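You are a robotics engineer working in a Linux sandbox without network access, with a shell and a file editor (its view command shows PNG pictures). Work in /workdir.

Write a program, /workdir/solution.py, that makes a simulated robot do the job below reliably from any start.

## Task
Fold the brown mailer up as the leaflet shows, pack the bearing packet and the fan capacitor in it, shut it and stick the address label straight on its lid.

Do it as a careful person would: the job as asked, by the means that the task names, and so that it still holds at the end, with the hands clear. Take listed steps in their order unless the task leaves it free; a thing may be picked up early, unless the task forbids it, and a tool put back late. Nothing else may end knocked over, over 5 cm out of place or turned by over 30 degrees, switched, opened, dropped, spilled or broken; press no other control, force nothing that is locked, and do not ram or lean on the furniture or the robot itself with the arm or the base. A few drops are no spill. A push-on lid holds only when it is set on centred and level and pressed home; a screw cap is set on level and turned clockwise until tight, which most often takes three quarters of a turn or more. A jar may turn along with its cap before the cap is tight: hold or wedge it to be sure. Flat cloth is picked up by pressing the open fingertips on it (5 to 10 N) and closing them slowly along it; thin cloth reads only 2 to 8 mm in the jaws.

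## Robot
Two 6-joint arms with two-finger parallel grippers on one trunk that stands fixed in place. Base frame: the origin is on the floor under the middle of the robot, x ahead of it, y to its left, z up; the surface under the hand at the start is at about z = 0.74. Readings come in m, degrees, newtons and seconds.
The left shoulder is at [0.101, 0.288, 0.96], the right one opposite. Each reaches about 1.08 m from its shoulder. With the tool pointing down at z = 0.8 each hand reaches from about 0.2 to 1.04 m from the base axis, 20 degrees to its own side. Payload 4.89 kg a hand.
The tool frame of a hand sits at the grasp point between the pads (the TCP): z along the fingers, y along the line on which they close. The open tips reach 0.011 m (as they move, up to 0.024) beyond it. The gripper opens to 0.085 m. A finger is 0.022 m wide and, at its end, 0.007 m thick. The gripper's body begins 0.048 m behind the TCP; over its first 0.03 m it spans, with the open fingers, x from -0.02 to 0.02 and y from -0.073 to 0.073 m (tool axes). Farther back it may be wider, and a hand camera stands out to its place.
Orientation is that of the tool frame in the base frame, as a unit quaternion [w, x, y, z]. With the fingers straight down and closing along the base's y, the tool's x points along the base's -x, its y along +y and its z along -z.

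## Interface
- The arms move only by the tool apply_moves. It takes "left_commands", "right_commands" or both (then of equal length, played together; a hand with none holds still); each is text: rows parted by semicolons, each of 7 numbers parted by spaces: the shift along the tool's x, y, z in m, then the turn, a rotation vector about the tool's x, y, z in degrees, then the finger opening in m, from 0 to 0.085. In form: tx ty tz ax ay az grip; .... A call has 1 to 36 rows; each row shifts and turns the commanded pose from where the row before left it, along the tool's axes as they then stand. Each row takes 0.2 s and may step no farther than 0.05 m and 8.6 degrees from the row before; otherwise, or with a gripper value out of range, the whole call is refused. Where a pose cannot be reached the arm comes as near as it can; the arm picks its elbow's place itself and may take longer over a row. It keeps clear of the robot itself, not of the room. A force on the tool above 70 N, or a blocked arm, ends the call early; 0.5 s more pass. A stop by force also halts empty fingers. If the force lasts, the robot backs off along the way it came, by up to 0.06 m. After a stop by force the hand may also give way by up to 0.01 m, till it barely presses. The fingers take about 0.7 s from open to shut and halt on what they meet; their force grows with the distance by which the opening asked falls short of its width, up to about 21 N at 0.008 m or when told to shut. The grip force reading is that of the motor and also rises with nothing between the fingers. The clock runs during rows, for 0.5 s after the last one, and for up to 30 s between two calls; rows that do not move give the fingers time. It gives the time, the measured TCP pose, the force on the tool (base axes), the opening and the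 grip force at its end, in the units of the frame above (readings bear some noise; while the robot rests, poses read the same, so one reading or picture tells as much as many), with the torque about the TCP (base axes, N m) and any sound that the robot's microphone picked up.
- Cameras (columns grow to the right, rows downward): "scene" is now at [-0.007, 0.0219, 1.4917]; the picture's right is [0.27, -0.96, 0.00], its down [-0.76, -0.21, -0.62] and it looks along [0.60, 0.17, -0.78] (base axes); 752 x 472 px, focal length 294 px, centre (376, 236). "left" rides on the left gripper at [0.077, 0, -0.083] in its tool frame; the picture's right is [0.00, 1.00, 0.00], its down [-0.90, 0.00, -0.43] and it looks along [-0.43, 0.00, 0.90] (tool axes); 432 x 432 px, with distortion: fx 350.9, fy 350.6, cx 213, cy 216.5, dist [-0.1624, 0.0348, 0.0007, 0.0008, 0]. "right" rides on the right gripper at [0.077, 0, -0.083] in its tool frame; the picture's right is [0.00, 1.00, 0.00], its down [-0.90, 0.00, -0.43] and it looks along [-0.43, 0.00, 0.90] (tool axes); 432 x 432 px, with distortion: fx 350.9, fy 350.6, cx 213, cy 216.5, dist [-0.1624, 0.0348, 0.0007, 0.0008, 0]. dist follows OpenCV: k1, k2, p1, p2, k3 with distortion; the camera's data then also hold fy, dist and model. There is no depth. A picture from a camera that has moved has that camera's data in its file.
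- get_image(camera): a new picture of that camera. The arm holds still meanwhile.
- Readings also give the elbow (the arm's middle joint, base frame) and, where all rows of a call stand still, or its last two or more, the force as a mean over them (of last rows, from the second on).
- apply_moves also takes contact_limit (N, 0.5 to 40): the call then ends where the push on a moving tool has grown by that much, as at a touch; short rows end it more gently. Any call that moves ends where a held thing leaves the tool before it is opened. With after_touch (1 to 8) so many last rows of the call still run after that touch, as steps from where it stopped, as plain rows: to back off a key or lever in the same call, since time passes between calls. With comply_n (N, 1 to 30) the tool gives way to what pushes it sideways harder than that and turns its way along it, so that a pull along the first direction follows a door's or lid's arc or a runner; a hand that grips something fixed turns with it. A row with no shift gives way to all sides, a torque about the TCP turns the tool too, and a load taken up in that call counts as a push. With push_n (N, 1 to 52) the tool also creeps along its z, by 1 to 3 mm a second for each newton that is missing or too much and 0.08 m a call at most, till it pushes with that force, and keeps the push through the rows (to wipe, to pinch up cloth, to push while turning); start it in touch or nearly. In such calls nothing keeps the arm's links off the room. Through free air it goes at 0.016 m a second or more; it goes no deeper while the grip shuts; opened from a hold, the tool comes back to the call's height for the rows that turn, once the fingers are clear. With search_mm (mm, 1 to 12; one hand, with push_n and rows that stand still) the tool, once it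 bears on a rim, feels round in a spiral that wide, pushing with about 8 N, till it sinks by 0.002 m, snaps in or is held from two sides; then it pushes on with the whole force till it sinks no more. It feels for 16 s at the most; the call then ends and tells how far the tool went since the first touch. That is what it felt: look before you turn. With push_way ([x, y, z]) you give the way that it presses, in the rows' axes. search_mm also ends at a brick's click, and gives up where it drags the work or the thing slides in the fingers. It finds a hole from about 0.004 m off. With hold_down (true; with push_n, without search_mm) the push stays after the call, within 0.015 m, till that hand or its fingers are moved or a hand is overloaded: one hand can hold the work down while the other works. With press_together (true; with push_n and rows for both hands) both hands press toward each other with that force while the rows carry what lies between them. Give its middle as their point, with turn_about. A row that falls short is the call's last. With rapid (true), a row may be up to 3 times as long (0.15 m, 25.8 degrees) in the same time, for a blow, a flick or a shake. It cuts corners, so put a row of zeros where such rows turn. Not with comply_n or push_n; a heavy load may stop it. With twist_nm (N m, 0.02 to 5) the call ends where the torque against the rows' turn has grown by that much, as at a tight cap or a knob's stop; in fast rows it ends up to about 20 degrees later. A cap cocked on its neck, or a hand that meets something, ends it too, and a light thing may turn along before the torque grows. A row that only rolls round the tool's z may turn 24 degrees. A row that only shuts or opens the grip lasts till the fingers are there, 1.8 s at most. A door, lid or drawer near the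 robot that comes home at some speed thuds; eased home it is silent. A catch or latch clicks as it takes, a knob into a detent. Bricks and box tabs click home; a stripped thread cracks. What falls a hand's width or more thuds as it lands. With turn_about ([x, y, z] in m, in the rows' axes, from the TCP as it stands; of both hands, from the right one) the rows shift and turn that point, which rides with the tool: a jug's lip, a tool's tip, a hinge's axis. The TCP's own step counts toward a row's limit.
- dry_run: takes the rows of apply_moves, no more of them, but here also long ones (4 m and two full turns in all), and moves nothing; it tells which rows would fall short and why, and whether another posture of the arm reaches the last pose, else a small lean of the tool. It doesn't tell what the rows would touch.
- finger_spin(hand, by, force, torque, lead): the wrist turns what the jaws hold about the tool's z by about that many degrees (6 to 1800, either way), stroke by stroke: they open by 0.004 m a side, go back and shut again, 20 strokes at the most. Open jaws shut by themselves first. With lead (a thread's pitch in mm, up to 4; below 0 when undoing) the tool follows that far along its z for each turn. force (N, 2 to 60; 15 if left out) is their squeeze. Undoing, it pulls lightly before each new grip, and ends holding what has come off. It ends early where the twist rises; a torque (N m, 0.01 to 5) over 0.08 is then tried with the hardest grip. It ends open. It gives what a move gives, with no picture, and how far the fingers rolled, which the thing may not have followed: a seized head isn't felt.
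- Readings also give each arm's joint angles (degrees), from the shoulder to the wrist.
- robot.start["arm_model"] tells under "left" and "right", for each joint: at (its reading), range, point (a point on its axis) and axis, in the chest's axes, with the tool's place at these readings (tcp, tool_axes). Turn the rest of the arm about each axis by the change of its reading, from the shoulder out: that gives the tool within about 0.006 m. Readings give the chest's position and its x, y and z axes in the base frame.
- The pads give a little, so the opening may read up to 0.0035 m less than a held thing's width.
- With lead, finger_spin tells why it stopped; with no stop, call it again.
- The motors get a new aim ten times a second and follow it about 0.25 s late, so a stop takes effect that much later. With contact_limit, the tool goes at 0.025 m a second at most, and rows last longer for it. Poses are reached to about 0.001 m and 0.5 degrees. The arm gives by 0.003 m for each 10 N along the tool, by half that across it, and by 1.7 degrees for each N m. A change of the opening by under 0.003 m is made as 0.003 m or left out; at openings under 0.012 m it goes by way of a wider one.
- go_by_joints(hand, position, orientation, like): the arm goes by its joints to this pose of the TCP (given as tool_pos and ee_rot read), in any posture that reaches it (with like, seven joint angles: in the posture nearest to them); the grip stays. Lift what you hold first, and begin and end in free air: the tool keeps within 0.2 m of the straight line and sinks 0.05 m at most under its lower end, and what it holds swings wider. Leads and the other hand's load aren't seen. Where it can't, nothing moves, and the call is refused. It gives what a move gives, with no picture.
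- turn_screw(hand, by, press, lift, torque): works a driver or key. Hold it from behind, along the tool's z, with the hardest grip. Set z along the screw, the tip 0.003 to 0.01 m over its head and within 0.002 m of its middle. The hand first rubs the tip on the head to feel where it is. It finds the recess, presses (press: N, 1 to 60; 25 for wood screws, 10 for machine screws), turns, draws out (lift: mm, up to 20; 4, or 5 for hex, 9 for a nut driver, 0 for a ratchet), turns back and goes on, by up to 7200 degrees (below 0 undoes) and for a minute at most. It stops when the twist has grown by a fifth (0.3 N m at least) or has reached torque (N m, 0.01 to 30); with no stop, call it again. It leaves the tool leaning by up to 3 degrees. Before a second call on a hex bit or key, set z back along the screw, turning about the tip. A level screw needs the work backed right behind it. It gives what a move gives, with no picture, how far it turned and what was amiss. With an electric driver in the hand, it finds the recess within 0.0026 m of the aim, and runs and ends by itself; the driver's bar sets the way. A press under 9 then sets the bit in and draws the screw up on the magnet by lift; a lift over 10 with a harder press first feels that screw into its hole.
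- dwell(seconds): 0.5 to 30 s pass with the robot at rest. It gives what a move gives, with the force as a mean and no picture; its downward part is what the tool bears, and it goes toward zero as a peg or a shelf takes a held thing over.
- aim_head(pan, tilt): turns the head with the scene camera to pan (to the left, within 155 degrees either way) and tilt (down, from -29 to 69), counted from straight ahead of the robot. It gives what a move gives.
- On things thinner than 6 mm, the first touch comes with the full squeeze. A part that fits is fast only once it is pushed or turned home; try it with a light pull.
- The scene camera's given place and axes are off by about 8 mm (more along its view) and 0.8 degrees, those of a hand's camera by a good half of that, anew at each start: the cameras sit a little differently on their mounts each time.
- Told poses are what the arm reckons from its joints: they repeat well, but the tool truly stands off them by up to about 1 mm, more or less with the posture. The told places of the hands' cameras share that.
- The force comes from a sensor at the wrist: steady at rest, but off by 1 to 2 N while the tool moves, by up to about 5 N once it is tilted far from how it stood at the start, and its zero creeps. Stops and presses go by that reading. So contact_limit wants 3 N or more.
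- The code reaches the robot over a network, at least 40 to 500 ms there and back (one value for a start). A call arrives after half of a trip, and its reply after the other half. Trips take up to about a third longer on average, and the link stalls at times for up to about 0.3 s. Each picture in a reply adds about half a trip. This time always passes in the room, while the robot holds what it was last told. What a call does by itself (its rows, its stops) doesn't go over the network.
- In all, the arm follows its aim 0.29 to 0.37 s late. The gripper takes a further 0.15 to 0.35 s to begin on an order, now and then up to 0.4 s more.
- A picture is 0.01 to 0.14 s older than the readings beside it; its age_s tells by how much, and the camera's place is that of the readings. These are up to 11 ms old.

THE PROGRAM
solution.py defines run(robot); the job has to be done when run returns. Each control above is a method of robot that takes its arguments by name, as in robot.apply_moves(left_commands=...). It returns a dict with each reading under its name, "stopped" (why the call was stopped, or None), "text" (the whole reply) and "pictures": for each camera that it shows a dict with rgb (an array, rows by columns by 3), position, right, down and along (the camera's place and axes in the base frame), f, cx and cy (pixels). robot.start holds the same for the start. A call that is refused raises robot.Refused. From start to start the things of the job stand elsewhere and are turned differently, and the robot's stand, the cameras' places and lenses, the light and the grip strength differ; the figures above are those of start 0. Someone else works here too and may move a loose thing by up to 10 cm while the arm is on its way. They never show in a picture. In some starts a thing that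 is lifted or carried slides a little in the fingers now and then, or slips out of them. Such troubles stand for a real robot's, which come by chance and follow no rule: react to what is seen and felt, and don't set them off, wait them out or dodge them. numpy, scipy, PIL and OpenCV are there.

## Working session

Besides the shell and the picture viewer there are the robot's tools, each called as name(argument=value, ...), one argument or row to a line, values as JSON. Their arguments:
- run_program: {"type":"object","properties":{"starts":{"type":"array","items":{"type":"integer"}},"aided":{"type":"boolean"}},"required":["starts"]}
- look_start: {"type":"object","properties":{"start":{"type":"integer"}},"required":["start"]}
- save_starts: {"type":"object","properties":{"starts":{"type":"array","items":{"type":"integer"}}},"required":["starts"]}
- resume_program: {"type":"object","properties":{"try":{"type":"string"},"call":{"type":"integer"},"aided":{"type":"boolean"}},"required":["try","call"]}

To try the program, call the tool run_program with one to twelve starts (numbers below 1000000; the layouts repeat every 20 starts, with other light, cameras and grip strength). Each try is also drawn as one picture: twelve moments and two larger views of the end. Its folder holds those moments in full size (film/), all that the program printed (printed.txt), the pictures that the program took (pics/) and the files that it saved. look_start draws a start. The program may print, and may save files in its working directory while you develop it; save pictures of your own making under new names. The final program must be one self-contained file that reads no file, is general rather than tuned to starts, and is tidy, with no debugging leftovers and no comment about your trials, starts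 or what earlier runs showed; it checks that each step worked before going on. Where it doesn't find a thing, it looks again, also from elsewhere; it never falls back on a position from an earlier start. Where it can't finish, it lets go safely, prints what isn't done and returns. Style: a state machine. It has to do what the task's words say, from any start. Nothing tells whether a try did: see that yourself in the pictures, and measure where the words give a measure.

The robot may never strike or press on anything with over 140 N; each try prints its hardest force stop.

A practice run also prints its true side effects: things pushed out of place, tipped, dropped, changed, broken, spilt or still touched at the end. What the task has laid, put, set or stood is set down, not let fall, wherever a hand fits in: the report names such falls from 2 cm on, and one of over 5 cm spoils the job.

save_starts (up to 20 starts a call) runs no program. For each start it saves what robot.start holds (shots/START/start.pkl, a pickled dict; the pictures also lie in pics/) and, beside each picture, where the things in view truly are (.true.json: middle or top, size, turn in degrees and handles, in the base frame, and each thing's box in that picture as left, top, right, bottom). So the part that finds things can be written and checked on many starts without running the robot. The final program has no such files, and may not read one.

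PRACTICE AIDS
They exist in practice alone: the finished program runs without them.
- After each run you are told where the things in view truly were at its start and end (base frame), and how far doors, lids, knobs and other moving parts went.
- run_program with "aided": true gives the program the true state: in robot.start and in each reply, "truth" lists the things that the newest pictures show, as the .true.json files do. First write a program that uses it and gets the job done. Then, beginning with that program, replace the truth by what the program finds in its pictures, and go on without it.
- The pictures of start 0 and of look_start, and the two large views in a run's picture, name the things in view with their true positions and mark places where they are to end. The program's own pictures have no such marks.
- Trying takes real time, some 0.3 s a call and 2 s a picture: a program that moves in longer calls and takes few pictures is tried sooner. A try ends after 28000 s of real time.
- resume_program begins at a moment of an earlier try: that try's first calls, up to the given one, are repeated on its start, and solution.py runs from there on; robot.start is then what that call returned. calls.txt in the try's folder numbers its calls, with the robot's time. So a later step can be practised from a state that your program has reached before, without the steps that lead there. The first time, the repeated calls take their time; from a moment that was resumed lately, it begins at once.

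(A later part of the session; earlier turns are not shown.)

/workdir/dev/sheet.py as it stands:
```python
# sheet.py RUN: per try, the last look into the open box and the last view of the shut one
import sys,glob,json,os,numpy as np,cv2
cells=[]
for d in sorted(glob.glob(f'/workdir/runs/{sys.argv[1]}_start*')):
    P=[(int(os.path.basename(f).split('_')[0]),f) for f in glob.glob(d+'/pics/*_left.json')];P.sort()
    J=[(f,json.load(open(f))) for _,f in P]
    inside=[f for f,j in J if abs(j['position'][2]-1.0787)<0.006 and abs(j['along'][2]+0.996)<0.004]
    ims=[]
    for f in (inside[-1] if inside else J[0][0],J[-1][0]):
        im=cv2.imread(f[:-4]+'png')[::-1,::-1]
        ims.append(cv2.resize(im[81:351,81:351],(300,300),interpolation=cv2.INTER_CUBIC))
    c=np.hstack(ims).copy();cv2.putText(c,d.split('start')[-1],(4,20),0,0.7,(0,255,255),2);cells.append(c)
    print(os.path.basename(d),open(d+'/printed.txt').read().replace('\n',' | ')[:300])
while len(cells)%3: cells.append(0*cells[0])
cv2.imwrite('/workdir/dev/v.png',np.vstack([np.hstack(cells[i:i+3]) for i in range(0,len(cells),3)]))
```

run_program(
  starts=[7300,7302,7303,7305,7307,7311,7314,7316,7317,7319],
)

```text
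start 7300: the program ran to its end; ended at 791 s after 374 calls; force stops 0; side effects: none; picture: runs/122_start7300/film.png
truly, at the start (base frame, m): brown mailer middle [0.49, 0.082, 0.741], turned -89.0 degrees; bearing packet middle [0.679, 0.474, 0.749], turned 154.0 degrees; brown mailer inside top [0.494, 0.082, 0.743], turned -89.0 degrees; fan capacitor middle [0.579, 0.408, 0.749], turned 7.0 degrees; address label middle [0.745, -0.123, 0.81], turned -117.0 degrees; brown mailer right back ear middle [0.583, -0.04, 0.741], turned to 0.0 degrees (shut 90.0, open 0.0); brown mailer right outer wall middle [0.492, -0.048, 0.741], turned to 0.0 degrees (shut 90.0, open 0.0); brown mailer right wall top middle [0.492, -0.083, 0.741], turned to 0.0 degrees (shut 90.0, open 0.0); brown mailer right inner wall middle [0.492, -0.118, 0.741], turned to 0.0 degrees (shut 90.0, open 0.0); brown mailer right lid wing middle [0.677, -0.027, 0.741], turned to 0.0 degrees (shut 90.0, open 0.0); brown mailer back wall middle [0.584, 0.083, 0.741], turned to -0.0 degrees (shut 90.0, open 0.0); brown mailer right front ear middle [0.4, -0.042, 0.741], turned to -0.0 degrees (shut 90.0, open 0.0); brown mailer lid middle [0.675, 0.083, 0.741], turned to -0.0 degrees (shut 90.0, open 0.0); brown mailer front wall middle [0.398, 0.081, 0.741], turned to 0.0 degrees (shut 90.0, open 0.0); label feeder middle [0.794, -0.147, 0.792], turned -117.0 degrees; brown mailer tuck flap middle [0.763, 0.084, 0.741], turned to -0.0 degrees (shut 90.0, open 0.0)
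truly, at the end (base frame, m): address label middle [0.547, 0.115, 0.804], turned -90.0 degrees; brown mailer left wall top middle [0.548, 0.232, 0.805], turned to 82.5 degrees (shut 90.0, open 0.0); brown mailer left outer wall middle [0.548, 0.235, 0.773], turned to 89.6 degrees (shut 90.0, open 0.0); brown mailer left inner wall middle [0.548, 0.228, 0.774], turned to 96.8 degrees (shut 90.0, open 0.0); brown mailer left lid wing middle [0.549, 0.224, 0.779], turned to 89.0 degrees (shut 90.0, open 0.0)
truly, parts that move: brown mailer right back ear turns from 90 (shut) to 0 (open) degrees: 0 at the start, -36.6 to 143.8 on the way, 89.5 at the end; brown mailer right outer wall turns from 90 (shut) to 0 (open) degrees: 0 at the start, -0.2 to 90 on the way, 89.6 at the end; brown mailer right wall top turns from 90 (shut) to 0 (open) degrees: 0 at the start, 0 to 98.9 on the way, 83.3 at the end; brown mailer right inner wall turns from 90 (shut) to 0 (open) degrees: 0 at the start, 0 to 109.7 on the way, 96.1 at the end; brown mailer right lid wing turns from 90 (shut) to 0 (open) degrees: 0 at the start, 0 to 95.4 on the way, 89 at the end; brown mailer back wall turns from 90 (shut) to 0 (open) degrees: -0 at the start, -0.5 to 150.3 on the way, 90.7 at the end; brown mailer right front ear turns from 90 (shut) to 0 (open) degrees: -0 at the start, -27.9 to 143.6 on the way, 89.5 at the end; brown mailer lid turns from 90 (shut) to 0 (open) degrees: -0 at the start, -0 to 91.5 on the way, 91.5 at the end

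start 7302: the program ran to its end; ended at 1005 s after 435 calls; force stops 0; side effects: none; picture: runs/122_start7302/film.png
truly, at the start (base frame, m): brown mailer middle [0.589, 0.108, 0.741], turned 167.0 degrees; bearing packet middle [0.444, 0.358, 0.749], turned 59.0 degrees; brown mailer inside top [0.588, 0.104, 0.743], turned 167.0 degrees; fan capacitor middle [0.431, 0.257, 0.749], turned -53.0 degrees; address label middle [0.721, -0.198, 0.81], turned -126.0 degrees; brown mailer tuck flap middle [0.529, -0.158, 0.741], turned to -0.0 degrees (shut 90.0, open 0.0); brown mailer lid middle [0.548, -0.072, 0.741], turned to -0.0 degrees (shut 90.0, open 0.0); brown mailer left lid wing middle [0.656, -0.098, 0.741], turned to 0.0 degrees (shut 90.0, open 0.0); brown mailer right front ear middle [0.49, 0.224, 0.741], turned to -0.0 degrees (shut 90.0, open 0.0); brown mailer right lid wing middle [0.44, -0.049, 0.741], turned to 0.0 degrees (shut 90.0, open 0.0); brown mailer back wall middle [0.568, 0.017, 0.741], turned to -0.0 degrees (shut 90.0, open 0.0); brown mailer left back ear middle [0.688, -0.009, 0.741], turned to 0.0 degrees (shut 90.0, open 0.0); label feeder middle [0.765, -0.23, 0.792], turned -126.0 degrees; brown mailer right back ear middle [0.449, 0.045, 0.741], turned to 0.0 degrees (shut 90.0, open 0.0); brown mailer front wall middle [0.609, 0.198, 0.741], turned to 0.0 degrees (shut 90.0, open 0.0); brown mailer right wall top middle [0.428, 0.144, 0.741], turned to 0.0 degrees (shut 90.0, open 0.0)
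truly, at the end (base frame, m): address label middle [0.548, 0.069, 0.804], turned -90.0 degrees; brown mailer left wall top middle [0.551, 0.186, 0.805], turned to 82.4 degrees (shut 90.0, open 0.0); brown mailer left outer wall middle [0.551, 0.19, 0.773], turned to 89.6 degrees (shut 90.0, open 0.0); brown mailer left inner wall middle [0.551, 0.183, 0.774], turned to 96.9 degrees (shut 90.0, open 0.0); brown mailer left lid wing middle [0.551, 0.179, 0.779], turned to 89.0 degrees (shut 90.0, open 0.0)
truly, parts that move: brown mailer tuck flap turns from 90 (shut) to 0 (open) degrees: -0 at the start, -0 to 108.6 on the way, 88.3 at the end; brown mailer lid turns from 90 (shut) to 0 (open) degrees: -0 at the start, -0 to 91.3 on the way, 91.3 at the end; brown mailer left lid wing turns from 90 (shut) to 0 (open) degrees: 0 at the start, 0 to 93.1 on the way, 89 at the end; brown mailer right front ear turns from 90 (shut) to 0 (open) degrees: -0 at the start, -38.9 to 143.6 on the way, 89.5 at the end; brown mailer right lid wing turns from 90 (shut) to 0 (open) degrees: 0 at the start, 0 to 96.4 on the way, 89 at the end; brown mailer back wall turns from 90 (shut) to 0 (open) degrees: -0 at the start, -0.5 to 149.2 on the way, 90.9 at the end; brown mailer left back ear turns from 90 (shut) to 0 (open) degrees: 0 at the start, -32.2 to 144 on the way, 89.6 at the end; brown mailer right back ear turns from 90 (shut) to 0 (open) degrees: 0 at the start, -32.2 to 145 on the way, 89.6 at the end

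start 7303: the program ran to its end; ended at 911 s after 437 calls; force stops 0; side effects: none; picture: runs/122_start7303/film.png
truly, at the start (base frame, m): brown mailer middle [0.717, 0.12, 0.741], turned -171.0 degrees; bearing packet middle [0.726, 0.363, 0.749], turned 16.0 degrees; brown mailer inside top [0.718, 0.116, 0.743], turned -171.0 degrees; fan capacitor middle [0.606, 0.441, 0.749], turned -56.0 degrees; address label middle [0.562, -0.246, 0.81], turned -69.0 degrees; label feeder middle [0.613, -0.227, 0.792], turned -69.0 degrees; brown mailer right lid wing middle [0.638, -0.081, 0.741], turned to 0.0 degrees (shut 90.0, open 0.0); brown mailer right back ear middle [0.611, 0.009, 0.741], turned to 0.0 degrees (shut 90.0, open 0.0); brown mailer right inner wall middle [0.521, 0.087, 0.741], turned to 0.0 degrees (shut 90.0, open 0.0); brown mailer right wall top middle [0.555, 0.093, 0.741], turned to 0.0 degrees (shut 90.0, open 0.0); brown mailer right outer wall middle [0.589, 0.098, 0.741], turned to 0.0 degrees (shut 90.0, open 0.0); brown mailer lid middle [0.747, -0.062, 0.741], turned to -0.0 degrees (shut 90.0, open 0.0); brown mailer back wall middle [0.732, 0.028, 0.741], turned to -0.0 degrees (shut 90.0, open 0.0); brown mailer tuck flap middle [0.761, -0.149, 0.741], turned to -0.0 degrees (shut 90.0, open 0.0); brown mailer right front ear middle [0.582, 0.19, 0.741], turned to -0.0 degrees (shut 90.0, open 0.0); brown mailer left lid wing middle [0.856, -0.045, 0.741], turned to 0.0 degrees (shut 90.0, open 0.0)
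truly, at the end (base frame, m): address label middle [0.553, 0.07, 0.804], turned -90.0 degrees; brown mailer left wall top middle [0.555, 0.188, 0.805], turned to 82.4 degrees (shut 90.0, open 0.0); label feeder middle [0.613, -0.227, 0.792], turned -69.0 degrees; brown mailer left outer wall middle [0.555, 0.191, 0.773], turned to 89.6 degrees (shut 90.0, open 0.0); brown mailer left inner wall middle [0.555, 0.184, 0.774], turned to 96.9 degrees (shut 90.0, open 0.0); brown mailer left lid wing middle [0.555, 0.18, 0.779], turned to 89.0 degrees (shut 90.0, open 0.0)
truly, parts that move: brown mailer right lid wing turns from 90 (shut) to 0 (open) degrees: 0 at the start, 0 to 95 on the way, 89 at the end; brown mailer right back ear turns from 90 (shut) to 0 (open) degrees: 0 at the start, -28.7 to 146.4 on the way, 89.6 at the end; brown mailer right inner wall turns from 90 (shut) to 0 (open) degrees: 0 at the start, -0.1 to 99.6 on the way, 95.5 at the end; brown mailer right wall top turns from 90 (shut) to 0 (open) degrees: 0 at the start, 0 to 98.8 on the way, 83.9 at the end; brown mailer right outer wall turns from 90 (shut) to 0 (open) degrees: 0 at the start, -0.2 to 90.2 on the way, 89.6 at the end; brown mailer lid turns from 90 (shut) to 0 (open) degrees: -0 at the start, -0 to 91.2 on the way, 91.2 at the end; brown mailer back wall turns from 90 (shut) to 0 (open) degrees: -0 at the start, -0.5 to 148.3 on the way, 91 at the end; brown mailer tuck flap turns from 90 (shut) to 0 (open) degrees: -0 at the start, -0 to 108.3 on the way, 88.3 at the end

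start 7305: the program ran to its end; ended at 934 s after 452 calls; force stops 0; side effects: none; picture: runs/122_start7305/film.png
truly, at the start (base frame, m): brown mailer middle [0.65, 0.256, 0.741], turned -100.0 degrees; bearing packet middle [0.669, 0.552, 0.749], turned -132.0 degrees; brown mailer inside top [0.654, 0.256, 0.743], turned -100.0 degrees; fan capacitor middle [0.881, 0.46, 0.749], turned 125.0 degrees; address label middle [0.792, -0.137, 0.81], turned -97.0 degrees; brown mailer left front ear middle [0.581, 0.393, 0.741], turned to -0.0 degrees (shut 90.0, open 0.0); brown mailer left inner wall middle [0.685, 0.452, 0.741], turned to 0.0 degrees (shut 90.0, open 0.0); brown mailer left wall top middle [0.679, 0.419, 0.741], turned to 0.0 degrees (shut 90.0, open 0.0); brown mailer left outer wall middle [0.672, 0.384, 0.741], turned to 0.0 degrees (shut 90.0, open 0.0); brown mailer right inner wall middle [0.615, 0.06, 0.741], turned to 0.0 degrees (shut 90.0, open 0.0); brown mailer right wall top middle [0.621, 0.094, 0.741], turned to 0.0 degrees (shut 90.0, open 0.0); brown mailer right outer wall middle [0.627, 0.128, 0.741], turned to 0.0 degrees (shut 90.0, open 0.0); brown mailer front wall middle [0.558, 0.273, 0.741], turned to 0.0 degrees (shut 90.0, open 0.0); brown mailer right front ear middle [0.538, 0.152, 0.741], turned to -0.0 degrees (shut 90.0, open 0.0); brown mailer left back ear middle [0.761, 0.361, 0.741], turned to 0.0 degrees (shut 90.0, open 0.0); brown mailer right back ear middle [0.719, 0.12, 0.741], turned to 0.0 degrees (shut 90.0, open 0.0)
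truly, at the end (base frame, m): address label middle [0.59, 0.075, 0.804], turned -91.0 degrees; brown mailer left wall top middle [0.59, 0.191, 0.805], turned to 83.1 degrees (shut 90.0, open 0.0); brown mailer left outer wall middle [0.59, 0.194, 0.773], turned to 89.6 degrees (shut 90.0, open 0.0); brown mailer left inner wall middle [0.59, 0.187, 0.774], turned to 96.2 degrees (shut 90.0, open 0.0); brown mailer left lid wing middle [0.591, 0.183, 0.779], turned to 89.0 degrees (shut 90.0, open 0.0)
truly, parts that move: brown mailer left front ear turns from 90 (shut) to 0 (open) degrees: -0 at the start, -40.5 to 143 on the way, 89.5 at the end; brown mailer left inner wall turns from 90 (shut) to 0 (open) degrees: 0 at the start, 0 to 99.3 on the way, 96.2 at the end; brown mailer left wall top turns from 90 (shut) to 0 (open) degrees: 0 at the start, 0 to 98.3 on the way, 83.1 at the end; brown mailer left outer wall turns from 90 (shut) to 0 (open) degrees: 0 at the start, 0 to 90.3 on the way, 89.6 at the end; brown mailer right inner wall turns from 90 (shut) to 0 (open) degrees: 0 at the start, -0.1 to 98.7 on the way, 93.7 at the end; brown mailer right wall top turns from 90 (shut) to 0 (open) degrees: 0 at the start, 0 to 99.5 on the way, 85.6 at the end; brown mailer right outer wall turns from 90 (shut) to 0 (open) degrees: 0 at the start, -0.2 to 90.4 on the way, 89.6 at the end; brown mailer front wall turns from 90 (shut) to 0 (open) degrees: 0 at the start, -1.3 to 149.9 on the way, 89.4 at the end
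pack: the bearing packet is not in the fingers

start 7307: the program ran to its end; ended at 945 s after 424 calls; force stops 0; side effects: none; picture: runs/122_start7307/film.png
truly, at the start (base frame, m): brown mailer middle [0.665, -0.043, 0.741], turned -73.0 degrees; bearing packet middle [0.923, 0.271, 0.749], turned -76.0 degrees; brown mailer inside top [0.669, -0.042, 0.743], turned -73.0 degrees; fan capacitor middle [0.816, 0.325, 0.749], turned 50.0 degrees; address label middle [0.926, -0.406, 0.81], turned -61.0 degrees; brown mailer right inner wall middle [0.722, -0.234, 0.741], turned to 0.0 degrees (shut 90.0, open 0.0); brown mailer right wall top middle [0.712, -0.201, 0.741], turned to 0.0 degrees (shut 90.0, open 0.0); brown mailer right front ear middle [0.612, -0.186, 0.741], turned to -0.0 degrees (shut 90.0, open 0.0); brown mailer right outer wall middle [0.702, -0.168, 0.741], turned to 0.0 degrees (shut 90.0, open 0.0); brown mailer left inner wall middle [0.609, 0.148, 0.741], turned to 0.0 degrees (shut 90.0, open 0.0); brown mailer left wall top middle [0.618, 0.115, 0.741], turned to 0.0 degrees (shut 90.0, open 0.0); brown mailer right back ear middle [0.788, -0.134, 0.741], turned to 0.0 degrees (shut 90.0, open 0.0); brown mailer left outer wall middle [0.628, 0.082, 0.741], turned to 0.0 degrees (shut 90.0, open 0.0); brown mailer left front ear middle [0.543, 0.048, 0.741], turned to -0.0 degrees (shut 90.0, open 0.0); brown mailer front wall middle [0.576, -0.069, 0.741], turned to 0.0 degrees (shut 90.0, open 0.0); brown mailer left back ear middle [0.718, 0.1, 0.741], turned to 0.0 degrees (shut 90.0, open 0.0)
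truly, at the end (base frame, m): address label middle [0.642, 0.063, 0.804], turned -90.0 degrees; brown mailer left wall top middle [0.641, 0.18, 0.805], turned to 83.3 degrees (shut 90.0, open 0.0)
truly, parts that move: brown mailer right inner wall turns from 90 (shut) to 0 (open) degrees: 0 at the start, 0 to 99.1 on the way, 94.6 at the end; brown mailer right wall top turns from 90 (shut) to 0 (open) degrees: 0 at the start, 0 to 99 on the way, 84.7 at the end; brown mailer right front ear turns from 90 (shut) to 0 (open) degrees: -0 at the start, -36.5 to 145.4 on the way, 89.5 at the end; brown mailer right outer wall turns from 90 (shut) to 0 (open) degrees: 0 at the start, -0.2 to 90 on the way, 89.6 at the end; brown mailer left inner wall turns from 90 (shut) to 0 (open) degrees: 0 at the start, 0 to 100.5 on the way, 96 at the end; brown mailer left wall top turns from 90 (shut) to 0 (open) degrees: 0 at the start, 0 to 96.8 on the way, 83.3 at the end; brown mailer right back ear turns from 90 (shut) to 0 (open) degrees: 0 at the start, -30.8 to 144.1 on the way, 89.6 at the end; brown mailer left outer wall turns from 90 (shut) to 0 (open) degrees: 0 at the start, 0 to 90.3 on the way, 89.6 at the end

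start 7311: the program ran to its end; ended at 865 s after 402 calls; force stops 0; side effects: none; picture: runs/122_start7311/film.png
truly, at the start (base frame, m): brown mailer middle [0.603, 0.013, 0.741], turned -73.0 degrees; bearing packet middle [0.604, 0.372, 0.749], turned -109.0 degrees; brown mailer inside top [0.606, 0.014, 0.743], turned -73.0 degrees; fan capacitor middle [0.642, 0.256, 0.749], turned -84.0 degrees; address label middle [0.807, -0.191, 0.81], turned -68.0 degrees; brown mailer right front ear middle [0.55, -0.13, 0.741], turned to -0.0 degrees (shut 90.0, open 0.0); brown mailer right outer wall middle [0.64, -0.112, 0.741], turned to 0.0 degrees (shut 90.0, open 0.0); brown mailer front wall middle [0.514, -0.013, 0.741], turned to 0.0 degrees (shut 90.0, open 0.0); brown mailer right wall top middle [0.65, -0.145, 0.741], turned to 0.0 degrees (shut 90.0, open 0.0); brown mailer right inner wall middle [0.659, -0.178, 0.741], turned to 0.0 degrees (shut 90.0, open 0.0); brown mailer right back ear middle [0.725, -0.078, 0.741], turned to 0.0 degrees (shut 90.0, open 0.0); brown mailer back wall middle [0.692, 0.04, 0.741], turned to -0.0 degrees (shut 90.0, open 0.0); brown mailer left front ear middle [0.48, 0.104, 0.741], turned to -0.0 degrees (shut 90.0, open 0.0); brown mailer left outer wall middle [0.566, 0.138, 0.741], turned to 0.0 degrees (shut 90.0, open 0.0); brown mailer left inner wall middle [0.546, 0.204, 0.741], turned to 0.0 degrees (shut 90.0, open 0.0); brown mailer right lid wing middle [0.812, -0.04, 0.741], turned to 0.0 degrees (shut 90.0, open 0.0)
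truly, at the end (base frame, m): address label middle [0.55, 0.063, 0.804], turned -91.0 degrees; brown mailer left wall top middle [0.552, 0.181, 0.805], turned to 82.2 degrees (shut 90.0, open 0.0); brown mailer left outer wall middle [0.552, 0.184, 0.773], turned to 89.6 degrees (shut 90.0, open 0.0); brown mailer left inner wall middle [0.552, 0.177, 0.774], turned to 97.1 degrees (shut 90.0, open 0.0); brown mailer left lid wing middle [0.553, 0.173, 0.779], turned to 89.0 degrees (shut 90.0, open 0.0)
truly, parts that move: brown mailer right front ear turns from 90 (shut) to 0 (open) degrees: -0 at the start, -28.6 to 146.2 on the way, 89.5 at the end; brown mailer right outer wall turns from 90 (shut) to 0 (open) degrees: 0 at the start, -0.2 to 90.4 on the way, 89.6 at the end; brown mailer front wall turns from 90 (shut) to 0 (open) degrees: 0 at the start, -0.8 to 147.2 on the way, 89.4 at the end; brown mailer right wall top turns from 90 (shut) to 0 (open) degrees: 0 at the start, 0 to 99.6 on the way, 83.1 at the end; brown mailer right inner wall turns from 90 (shut) to 0 (open) degrees: 0 at the start, 0 to 99.2 on the way, 96.2 at the end; brown mailer right back ear turns from 90 (shut) to 0 (open) degrees: 0 at the start, -35.7 to 144.1 on the way, 89.5 at the end; brown mailer back wall turns from 90 (shut) to 0 (open) degrees: -0 at the start, -0.5 to 150.1 on the way, 90.9 at the end; brown mailer left front ear turns from 90 (shut) to 0 (open) degrees: -0 at the start, -28.6 to 142.8 on the way, 89.5 at the end

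start 7314: the program ran to its end; ended at 890 s after 443 calls; force stops 0; side effects: none; picture: runs/122_start7314/film.png
truly, at the start (base frame, m): brown mailer middle [0.699, -0.148, 0.741], turned 73.0 degrees; bearing packet middle [0.567, 0.122, 0.749], turned 88.0 degrees; brown mailer inside top [0.696, -0.146, 0.743], turned 73.0 degrees; fan capacitor middle [0.725, 0.216, 0.749], turned -34.0 degrees; address label middle [0.808, -0.425, 0.81], turned -83.0 degrees; brown mailer right lid wing middle [0.554, 0.012, 0.741], turned to 0.0 degrees (shut 90.0, open 0.0); brown mailer right back ear middle [0.647, -0.004, 0.741], turned to 0.0 degrees (shut 90.0, open 0.0); brown mailer left inner wall middle [0.642, -0.338, 0.741], turned to 0.0 degrees (shut 90.0, open 0.0); brown mailer left wall top middle [0.652, -0.305, 0.741], turned to 0.0 degrees (shut 90.0, open 0.0); brown mailer left outer wall middle [0.662, -0.272, 0.741], turned to 0.0 degrees (shut 90.0, open 0.0); brown mailer left front ear middle [0.752, -0.291, 0.741], turned to -0.0 degrees (shut 90.0, open 0.0); brown mailer left back ear middle [0.576, -0.238, 0.741], turned to 0.0 degrees (shut 90.0, open 0.0); brown mailer right inner wall middle [0.757, 0.043, 0.741], turned to 0.0 degrees (shut 90.0, open 0.0); brown mailer tuck flap middle [0.439, -0.069, 0.741], turned to -0.0 degrees (shut 90.0, open 0.0); brown mailer right wall top middle [0.747, 0.01, 0.741], turned to 0.0 degrees (shut 90.0, open 0.0); brown mailer lid middle [0.523, -0.094, 0.741], turned to -0.0 degrees (shut 90.0, open 0.0)
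truly, at the end (base frame, m): address label middle [0.549, 0.067, 0.804], turned -90.0 degrees; brown mailer left wall top middle [0.552, 0.184, 0.805], turned to 82.0 degrees (shut 90.0, open 0.0); brown mailer left outer wall middle [0.552, 0.188, 0.773], turned to 89.6 degrees (shut 90.0, open 0.0); brown mailer left inner wall middle [0.552, 0.18, 0.774], turned to 97.4 degrees (shut 90.0, open 0.0); brown mailer left lid wing middle [0.552, 0.176, 0.779], turned to 89.0 degrees (shut 90.0, open 0.0)
truly, parts that move: brown mailer right lid wing turns from 90 (shut) to 0 (open) degrees: 0 at the start, 0 to 95.9 on the way, 89 at the end; brown mailer right back ear turns from 90 (shut) to 0 (open) degrees: 0 at the start, -31.7 to 143.3 on the way, 89.6 at the end; brown mailer left inner wall turns from 90 (shut) to 0 (open) degrees: 0 at the start, 0 to 109.7 on the way, 97.4 at the end; brown mailer left wall top turns from 90 (shut) to 0 (open) degrees: 0 at the start, 0 to 95.2 on the way, 82 at the end; brown mailer left outer wall turns from 90 (shut) to 0 (open) degrees: 0 at the start, 0 to 90.4 on the way, 89.6 at the end; brown mailer left front ear turns from 90 (shut) to 0 (open) degrees: -0 at the start, -33.1 to 145 on the way, 89.5 at the end; brown mailer left back ear turns from 90 (shut) to 0 (open) degrees: 0 at the start, -31.7 to 142.3 on the way, 89.6 at the end; brown mailer right inner wall turns from 90 (shut) to 0 (open) degrees: 0 at the start, 0 to 107.9 on the way, 96.6 at the end

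start 7316: the program ran to its end; ended at 1006 s after 409 calls; force stops 0; side effects: none; picture: runs/122_start7316/film.png
truly, at the start (base frame, m): brown mailer middle [0.718, -0.102, 0.741], turned -97.0 degrees; bearing packet middle [0.605, 0.19, 0.749], turned -152.0 degrees; brown mailer inside top [0.722, -0.102, 0.743], turned -97.0 degrees; fan capacitor middle [0.733, 0.326, 0.749], turned 32.0 degrees; address label middle [0.766, -0.416, 0.81], turned -67.0 degrees; brown mailer right wall top middle [0.699, -0.265, 0.741], turned to 0.0 degrees (shut 90.0, open 0.0); brown mailer right inner wall middle [0.695, -0.299, 0.741], turned to 0.0 degrees (shut 90.0, open 0.0); brown mailer right outer wall middle [0.703, -0.231, 0.741], turned to 0.0 degrees (shut 90.0, open 0.0); brown mailer right front ear middle [0.613, -0.213, 0.741], turned to -0.0 degrees (shut 90.0, open 0.0); brown mailer right back ear middle [0.795, -0.234, 0.741], turned to 0.0 degrees (shut 90.0, open 0.0); label feeder middle [0.816, -0.395, 0.792], turned -67.0 degrees; brown mailer left inner wall middle [0.741, 0.096, 0.741], turned to 0.0 degrees (shut 90.0, open 0.0); brown mailer left wall top middle [0.737, 0.062, 0.741], turned to 0.0 degrees (shut 90.0, open 0.0); brown mailer left front ear middle [0.641, 0.031, 0.741], turned to -0.0 degrees (shut 90.0, open 0.0); brown mailer left outer wall middle [0.733, 0.028, 0.741], turned to 0.0 degrees (shut 90.0, open 0.0); brown mailer front wall middle [0.626, -0.091, 0.741], turned to 0.0 degrees (shut 90.0, open 0.0)
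truly, at the end (base frame, m): address label middle [0.64, 0.062, 0.804], turned -90.0 degrees; brown mailer left wall top middle [0.643, 0.179, 0.805], turned to 81.5 degrees (shut 90.0, open 0.0)
truly, parts that move: brown mailer right wall top turns from 90 (shut) to 0 (open) degrees: 0 at the start, 0 to 98.8 on the way, 82.8 at the end; brown mailer right inner wall turns from 90 (shut) to 0 (open) degrees: 0 at the start, 0 to 109.7 on the way, 96.5 at the end; brown mailer right outer wall turns from 90 (shut) to 0 (open) degrees: 0 at the start, -0.2 to 90.3 on the way, 89.6 at the end; brown mailer right front ear turns from 90 (shut) to 0 (open) degrees: -0 at the start, -38.5 to 141.2 on the way, 89.5 at the end; brown mailer right back ear turns from 90 (shut) to 0 (open) degrees: 0 at the start, -27.8 to 144 on the way, 89.6 at the end; brown mailer left inner wall turns from 90 (shut) to 0 (open) degrees: 0 at the start, 0 to 106.8 on the way, 97.8 at the end; brown mailer left wall top turns from 90 (shut) to 0 (open) degrees: 0 at the start, 0 to 95.7 on the way, 81.5 at the end; brown mailer left front ear turns from 90 (shut) to 0 (open) degrees: -0 at the start, -38.5 to 144.8 on the way, 89.5 at the end

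start 7317: the program ran to its end; ended at 824 s after 398 calls; force stops 1, the hardest at 70 N; side effects: none; picture: runs/122_start7317/film.png
truly, at the start (base frame, m): brown mailer middle [0.611, 0.143, 0.741], turned -161.0 degrees; bearing packet middle [0.751, 0.313, 0.749], turned -2.0 degrees; brown mailer inside top [0.612, 0.139, 0.743], turned -161.0 degrees; fan capacitor middle [0.623, 0.372, 0.749], turned 75.0 degrees; address label middle [0.72, -0.216, 0.81], turned -121.0 degrees; brown mailer right lid wing middle [0.568, -0.069, 0.741], turned to 0.0 degrees (shut 90.0, open 0.0); brown mailer right back ear middle [0.526, 0.016, 0.741], turned to 0.0 degrees (shut 90.0, open 0.0); brown mailer tuck flap middle [0.701, -0.114, 0.741], turned to -0.0 degrees (shut 90.0, open 0.0); brown mailer lid middle [0.672, -0.031, 0.741], turned to -0.0 degrees (shut 90.0, open 0.0); brown mailer front wall middle [0.58, 0.23, 0.741], turned to 0.0 degrees (shut 90.0, open 0.0); brown mailer back wall middle [0.642, 0.055, 0.741], turned to -0.0 degrees (shut 90.0, open 0.0); label feeder middle [0.767, -0.244, 0.792], turned -121.0 degrees; brown mailer right front ear middle [0.465, 0.189, 0.741], turned to -0.0 degrees (shut 90.0, open 0.0); brown mailer right wall top middle [0.455, 0.088, 0.741], turned to 0.0 degrees (shut 90.0, open 0.0); brown mailer right outer wall middle [0.488, 0.1, 0.741], turned to 0.0 degrees (shut 90.0, open 0.0); brown mailer right inner wall middle [0.423, 0.077, 0.741], turned to 0.0 degrees (shut 90.0, open 0.0)
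truly, at the end (base frame, m): address label middle [0.553, 0.063, 0.804], turned -89.0 degrees; brown mailer left wall top middle [0.553, 0.183, 0.805], turned to 81.8 degrees (shut 90.0, open 0.0); brown mailer left outer wall middle [0.553, 0.187, 0.773], turned to 89.6 degrees (shut 90.0, open 0.0); brown mailer left inner wall middle [0.553, 0.18, 0.774], turned to 97.5 degrees (shut 90.0, open 0.0); brown mailer left lid wing middle [0.554, 0.176, 0.779], turned to 89.0 degrees (shut 90.0, open 0.0)
truly, parts that move: brown mailer right lid wing turns from 90 (shut) to 0 (open) degrees: 0 at the start, 0 to 94.9 on the way, 89 at the end; brown mailer right back ear turns from 90 (shut) to 0 (open) degrees: 0 at the start, -29.3 to 145.1 on the way, 89.5 at the end; brown mailer tuck flap turns from 90 (shut) to 0 (open) degrees: -0 at the start, -0 to 108.1 on the way, 88.3 at the end; brown mailer lid turns from 90 (shut) to 0 (open) degrees: -0 at the start, -0 to 91.3 on the way, 91.3 at the end; brown mailer front wall turns from 90 (shut) to 0 (open) degrees: 0 at the start, -1.7 to 148.1 on the way, 89.4 at the end; brown mailer back wall turns from 90 (shut) to 0 (open) degrees: -0 at the start, -0.5 to 148.5 on the way, 90.9 at the end; brown mailer right front ear turns from 90 (shut) to 0 (open) degrees: -0 at the start, -32.6 to 141.6 on the way, 89.5 at the end; brown mailer right wall top turns from 90 (shut) to 0 (open) degrees: 0 at the start, 0 to 99.7 on the way, 85.5 at the end

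start 7319: the program ran to its end; ended at 891 s after 444 calls; force stops 0; side effects: none; picture: runs/122_start7319/film.png
truly, at the start (base frame, m): brown mailer middle [0.581, 0.209, 0.741], turned -78.0 degrees; bearing packet middle [0.721, 0.434, 0.749], turned 15.0 degrees; brown mailer inside top [0.585, 0.209, 0.743], turned -78.0 degrees; fan capacitor middle [0.624, 0.496, 0.749], turned 103.0 degrees; address label middle [0.598, -0.19, 0.81], turned -113.0 degrees; brown mailer left inner wall middle [0.54, 0.403, 0.741], turned to 0.0 degrees (shut 90.0, open 0.0); brown mailer left wall top middle [0.547, 0.37, 0.741], turned to 0.0 degrees (shut 90.0, open 0.0); brown mailer left front ear middle [0.466, 0.309, 0.741], turned to -0.0 degrees (shut 90.0, open 0.0); brown mailer left outer wall middle [0.554, 0.336, 0.741], turned to 0.0 degrees (shut 90.0, open 0.0); brown mailer left back ear middle [0.645, 0.347, 0.741], turned to 0.0 degrees (shut 90.0, open 0.0); brown mailer right inner wall middle [0.622, 0.014, 0.741], turned to 0.0 degrees (shut 90.0, open 0.0); brown mailer right wall top middle [0.615, 0.047, 0.741], turned to 0.0 degrees (shut 90.0, open 0.0); brown mailer right front ear middle [0.517, 0.07, 0.741], turned to -0.0 degrees (shut 90.0, open 0.0); brown mailer right outer wall middle [0.608, 0.081, 0.741], turned to 0.0 degrees (shut 90.0, open 0.0); brown mailer front wall middle [0.49, 0.189, 0.741], turned to 0.0 degrees (shut 90.0, open 0.0); brown mailer right back ear middle [0.696, 0.108, 0.741], turned to 0.0 degrees (shut 90.0, open 0.0)
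truly, at the end (base frame, m): address label middle [0.555, 0.061, 0.804], turned -89.0 degrees; brown mailer left wall top middle [0.555, 0.18, 0.805], turned to 82.3 degrees (shut 90.0, open 0.0); brown mailer left outer wall middle [0.555, 0.184, 0.773], turned to 89.6 degrees (shut 90.0, open 0.0); label feeder middle [0.648, -0.211, 0.792], turned -113.0 degrees; brown mailer left inner wall middle [0.555, 0.177, 0.774], turned to 97.0 degrees (shut 90.0, open 0.0); brown mailer left lid wing middle [0.556, 0.173, 0.779], turned to 89.0 degrees (shut 90.0, open 0.0)
truly, parts that move: brown mailer left inner wall turns from 90 (shut) to 0 (open) degrees: 0 at the start, 0 to 109.4 on the way, 97 at the end; brown mailer left wall top turns from 90 (shut) to 0 (open) degrees: 0 at the start, 0 to 97.8 on the way, 82.3 at the end; brown mailer left front ear turns from 90 (shut) to 0 (open) degrees: -0 at the start, -28.4 to 143.2 on the way, 89.5 at the end; brown mailer left outer wall turns from 90 (shut) to 0 (open) degrees: 0 at the start, 0 to 90.4 on the way, 89.6 at the end; brown mailer left back ear turns from 90 (shut) to 0 (open) degrees: 0 at the start, -37.6 to 142.8 on the way, 89.6 at the end; brown mailer right inner wall turns from 90 (shut) to 0 (open) degrees: 0 at the start, 0 to 100 on the way, 94.8 at the end; brown mailer right wall top turns from 90 (shut) to 0 (open) degrees: 0 at the start, 0 to 98.9 on the way, 84.6 at the end; brown mailer right front ear turns from 90 (shut) to 0 (open) degrees: -0 at the start, -28.4 to 143.9 on the way, 89.5 at the end
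bring_to_edge: the bearing packet is not in the fingers
pack: the fan capacitor is not in the fingers
```

```bash
cd /workdir && cmp solution.py dev/clean_119.py && cmp solution.py runs/122_start7300/solution.py && echo same && python3 dev/sheet.py 122
```

```text
same
122_start7300 
122_start7302 
122_start7303 
122_start7305 pack: the bearing packet is not in the fingers | 
122_start7307 
122_start7311 
122_start7314 
122_start7316 
122_start7317 
122_start7319 bring_to_edge: the bearing packet is not in the fingers | pack: the fan capacitor is not in the fingers | 
```

View /workdir/dev/v.png

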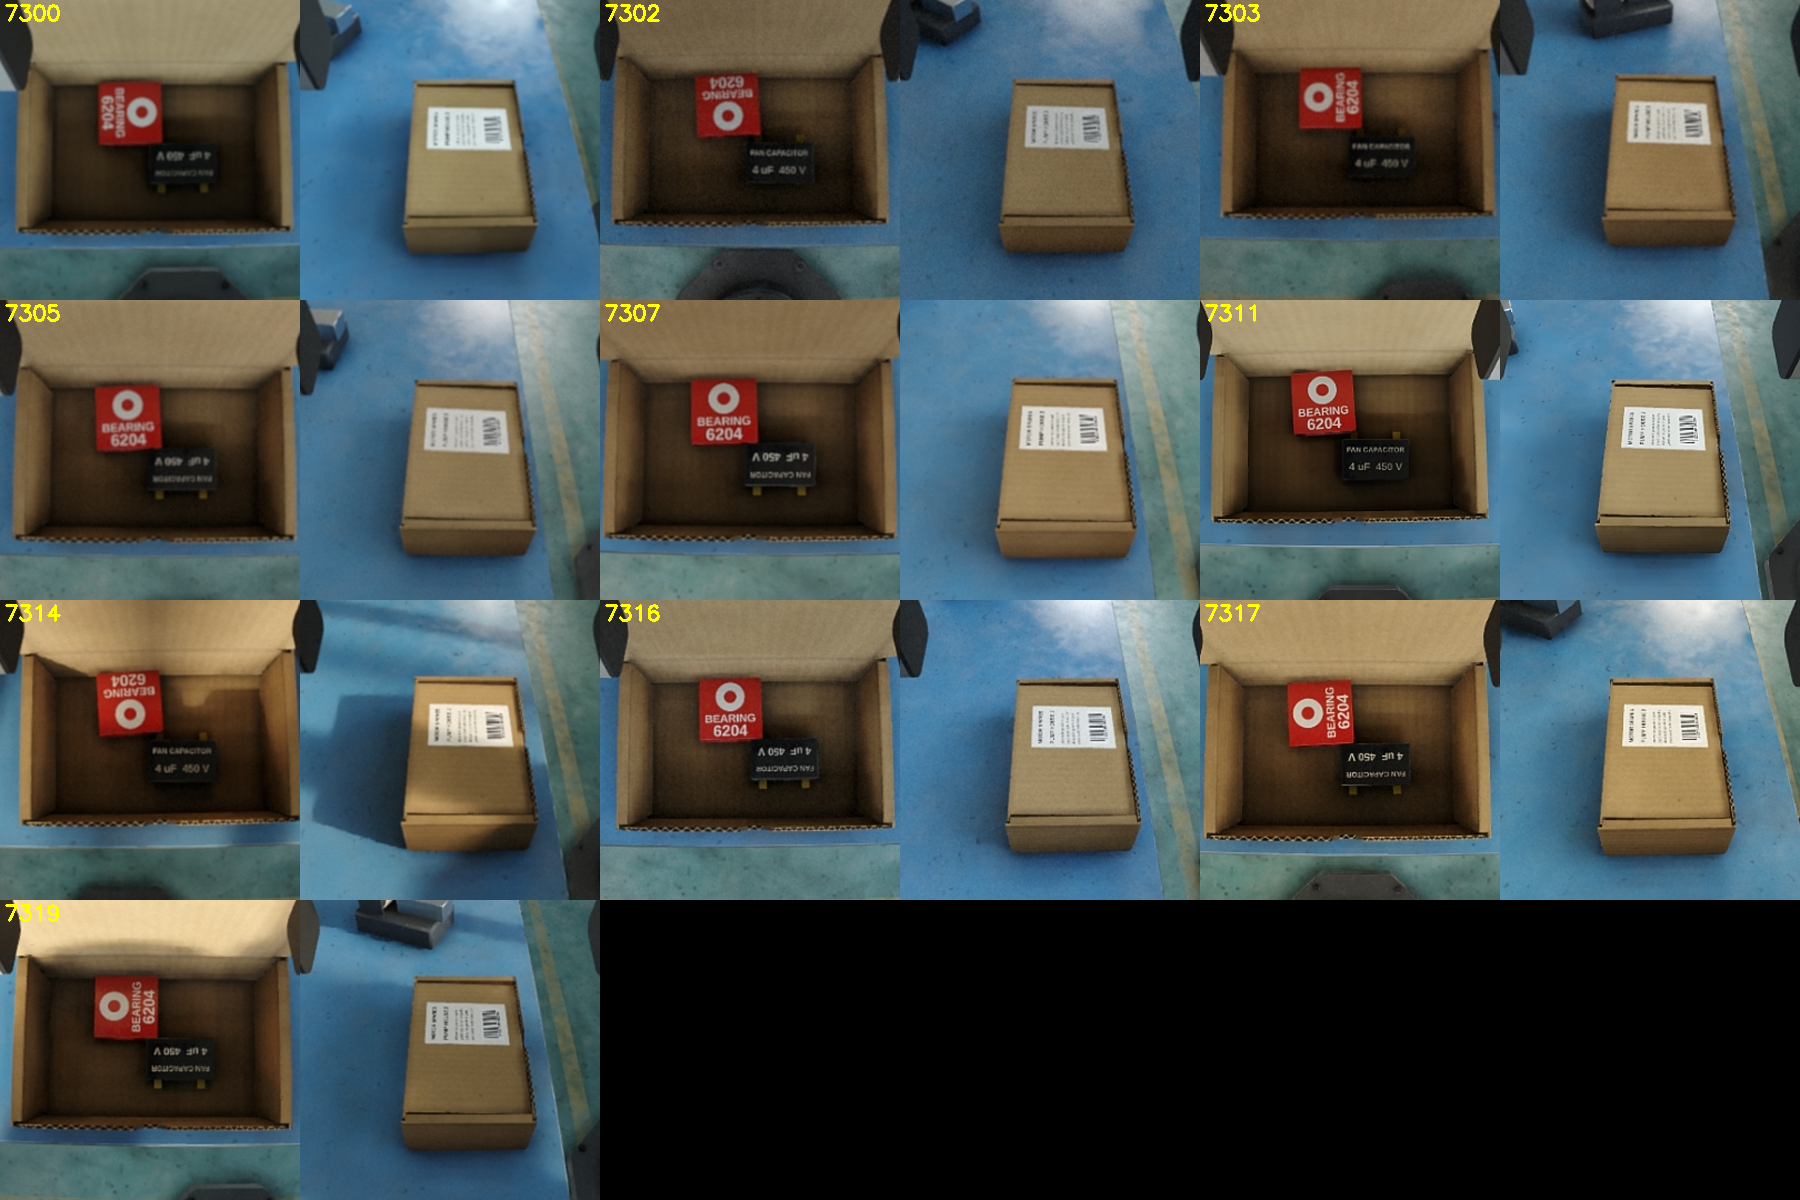

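```bash
cd /workdir && python3 -m py_compile solution.py && n=0 && for d in runs/119_* runs/120_* runs/122_*; do cmp -s solution.py $d/solution.py && n=$((n+1)); done; echo "tries with this very file: $n"; grep -H . runs/119_*/printed.txt runs/120_*/printed.txt runs/122_*/printed.txt; echo "-- leftovers:"; grep -n -E "open\(|pickle|imwrite|imread|truth|DEV HOOK" solution.py
```

```text
tries with this very file: 32
runs/119_start182/printed.txt:bring_to_edge: the fan capacitor is not where it was
runs/119_start219/printed.txt:pack: the fan capacitor is not in the fingers
runs/120_start180/printed.txt:pack: the fan capacitor is not in the fingers
runs/120_start188/printed.txt:bring_to_edge: the bearing packet is not in the fingers
runs/120_start189/printed.txt:pack: the bearing packet is not in the fingers
runs/120_start190/printed.txt:pack: the fan capacitor is not in the fingers
runs/120_start190/printed.txt:pack: the fan capacitor is not in the fingers
runs/122_start7305/printed.txt:pack: the bearing packet is not in the fingers
runs/122_start7319/printed.txt:bring_to_edge: the bearing packet is not in the fingers
runs/122_start7319/printed.txt:pack: the fan capacitor is not in the fingers
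-- leftovers:
```

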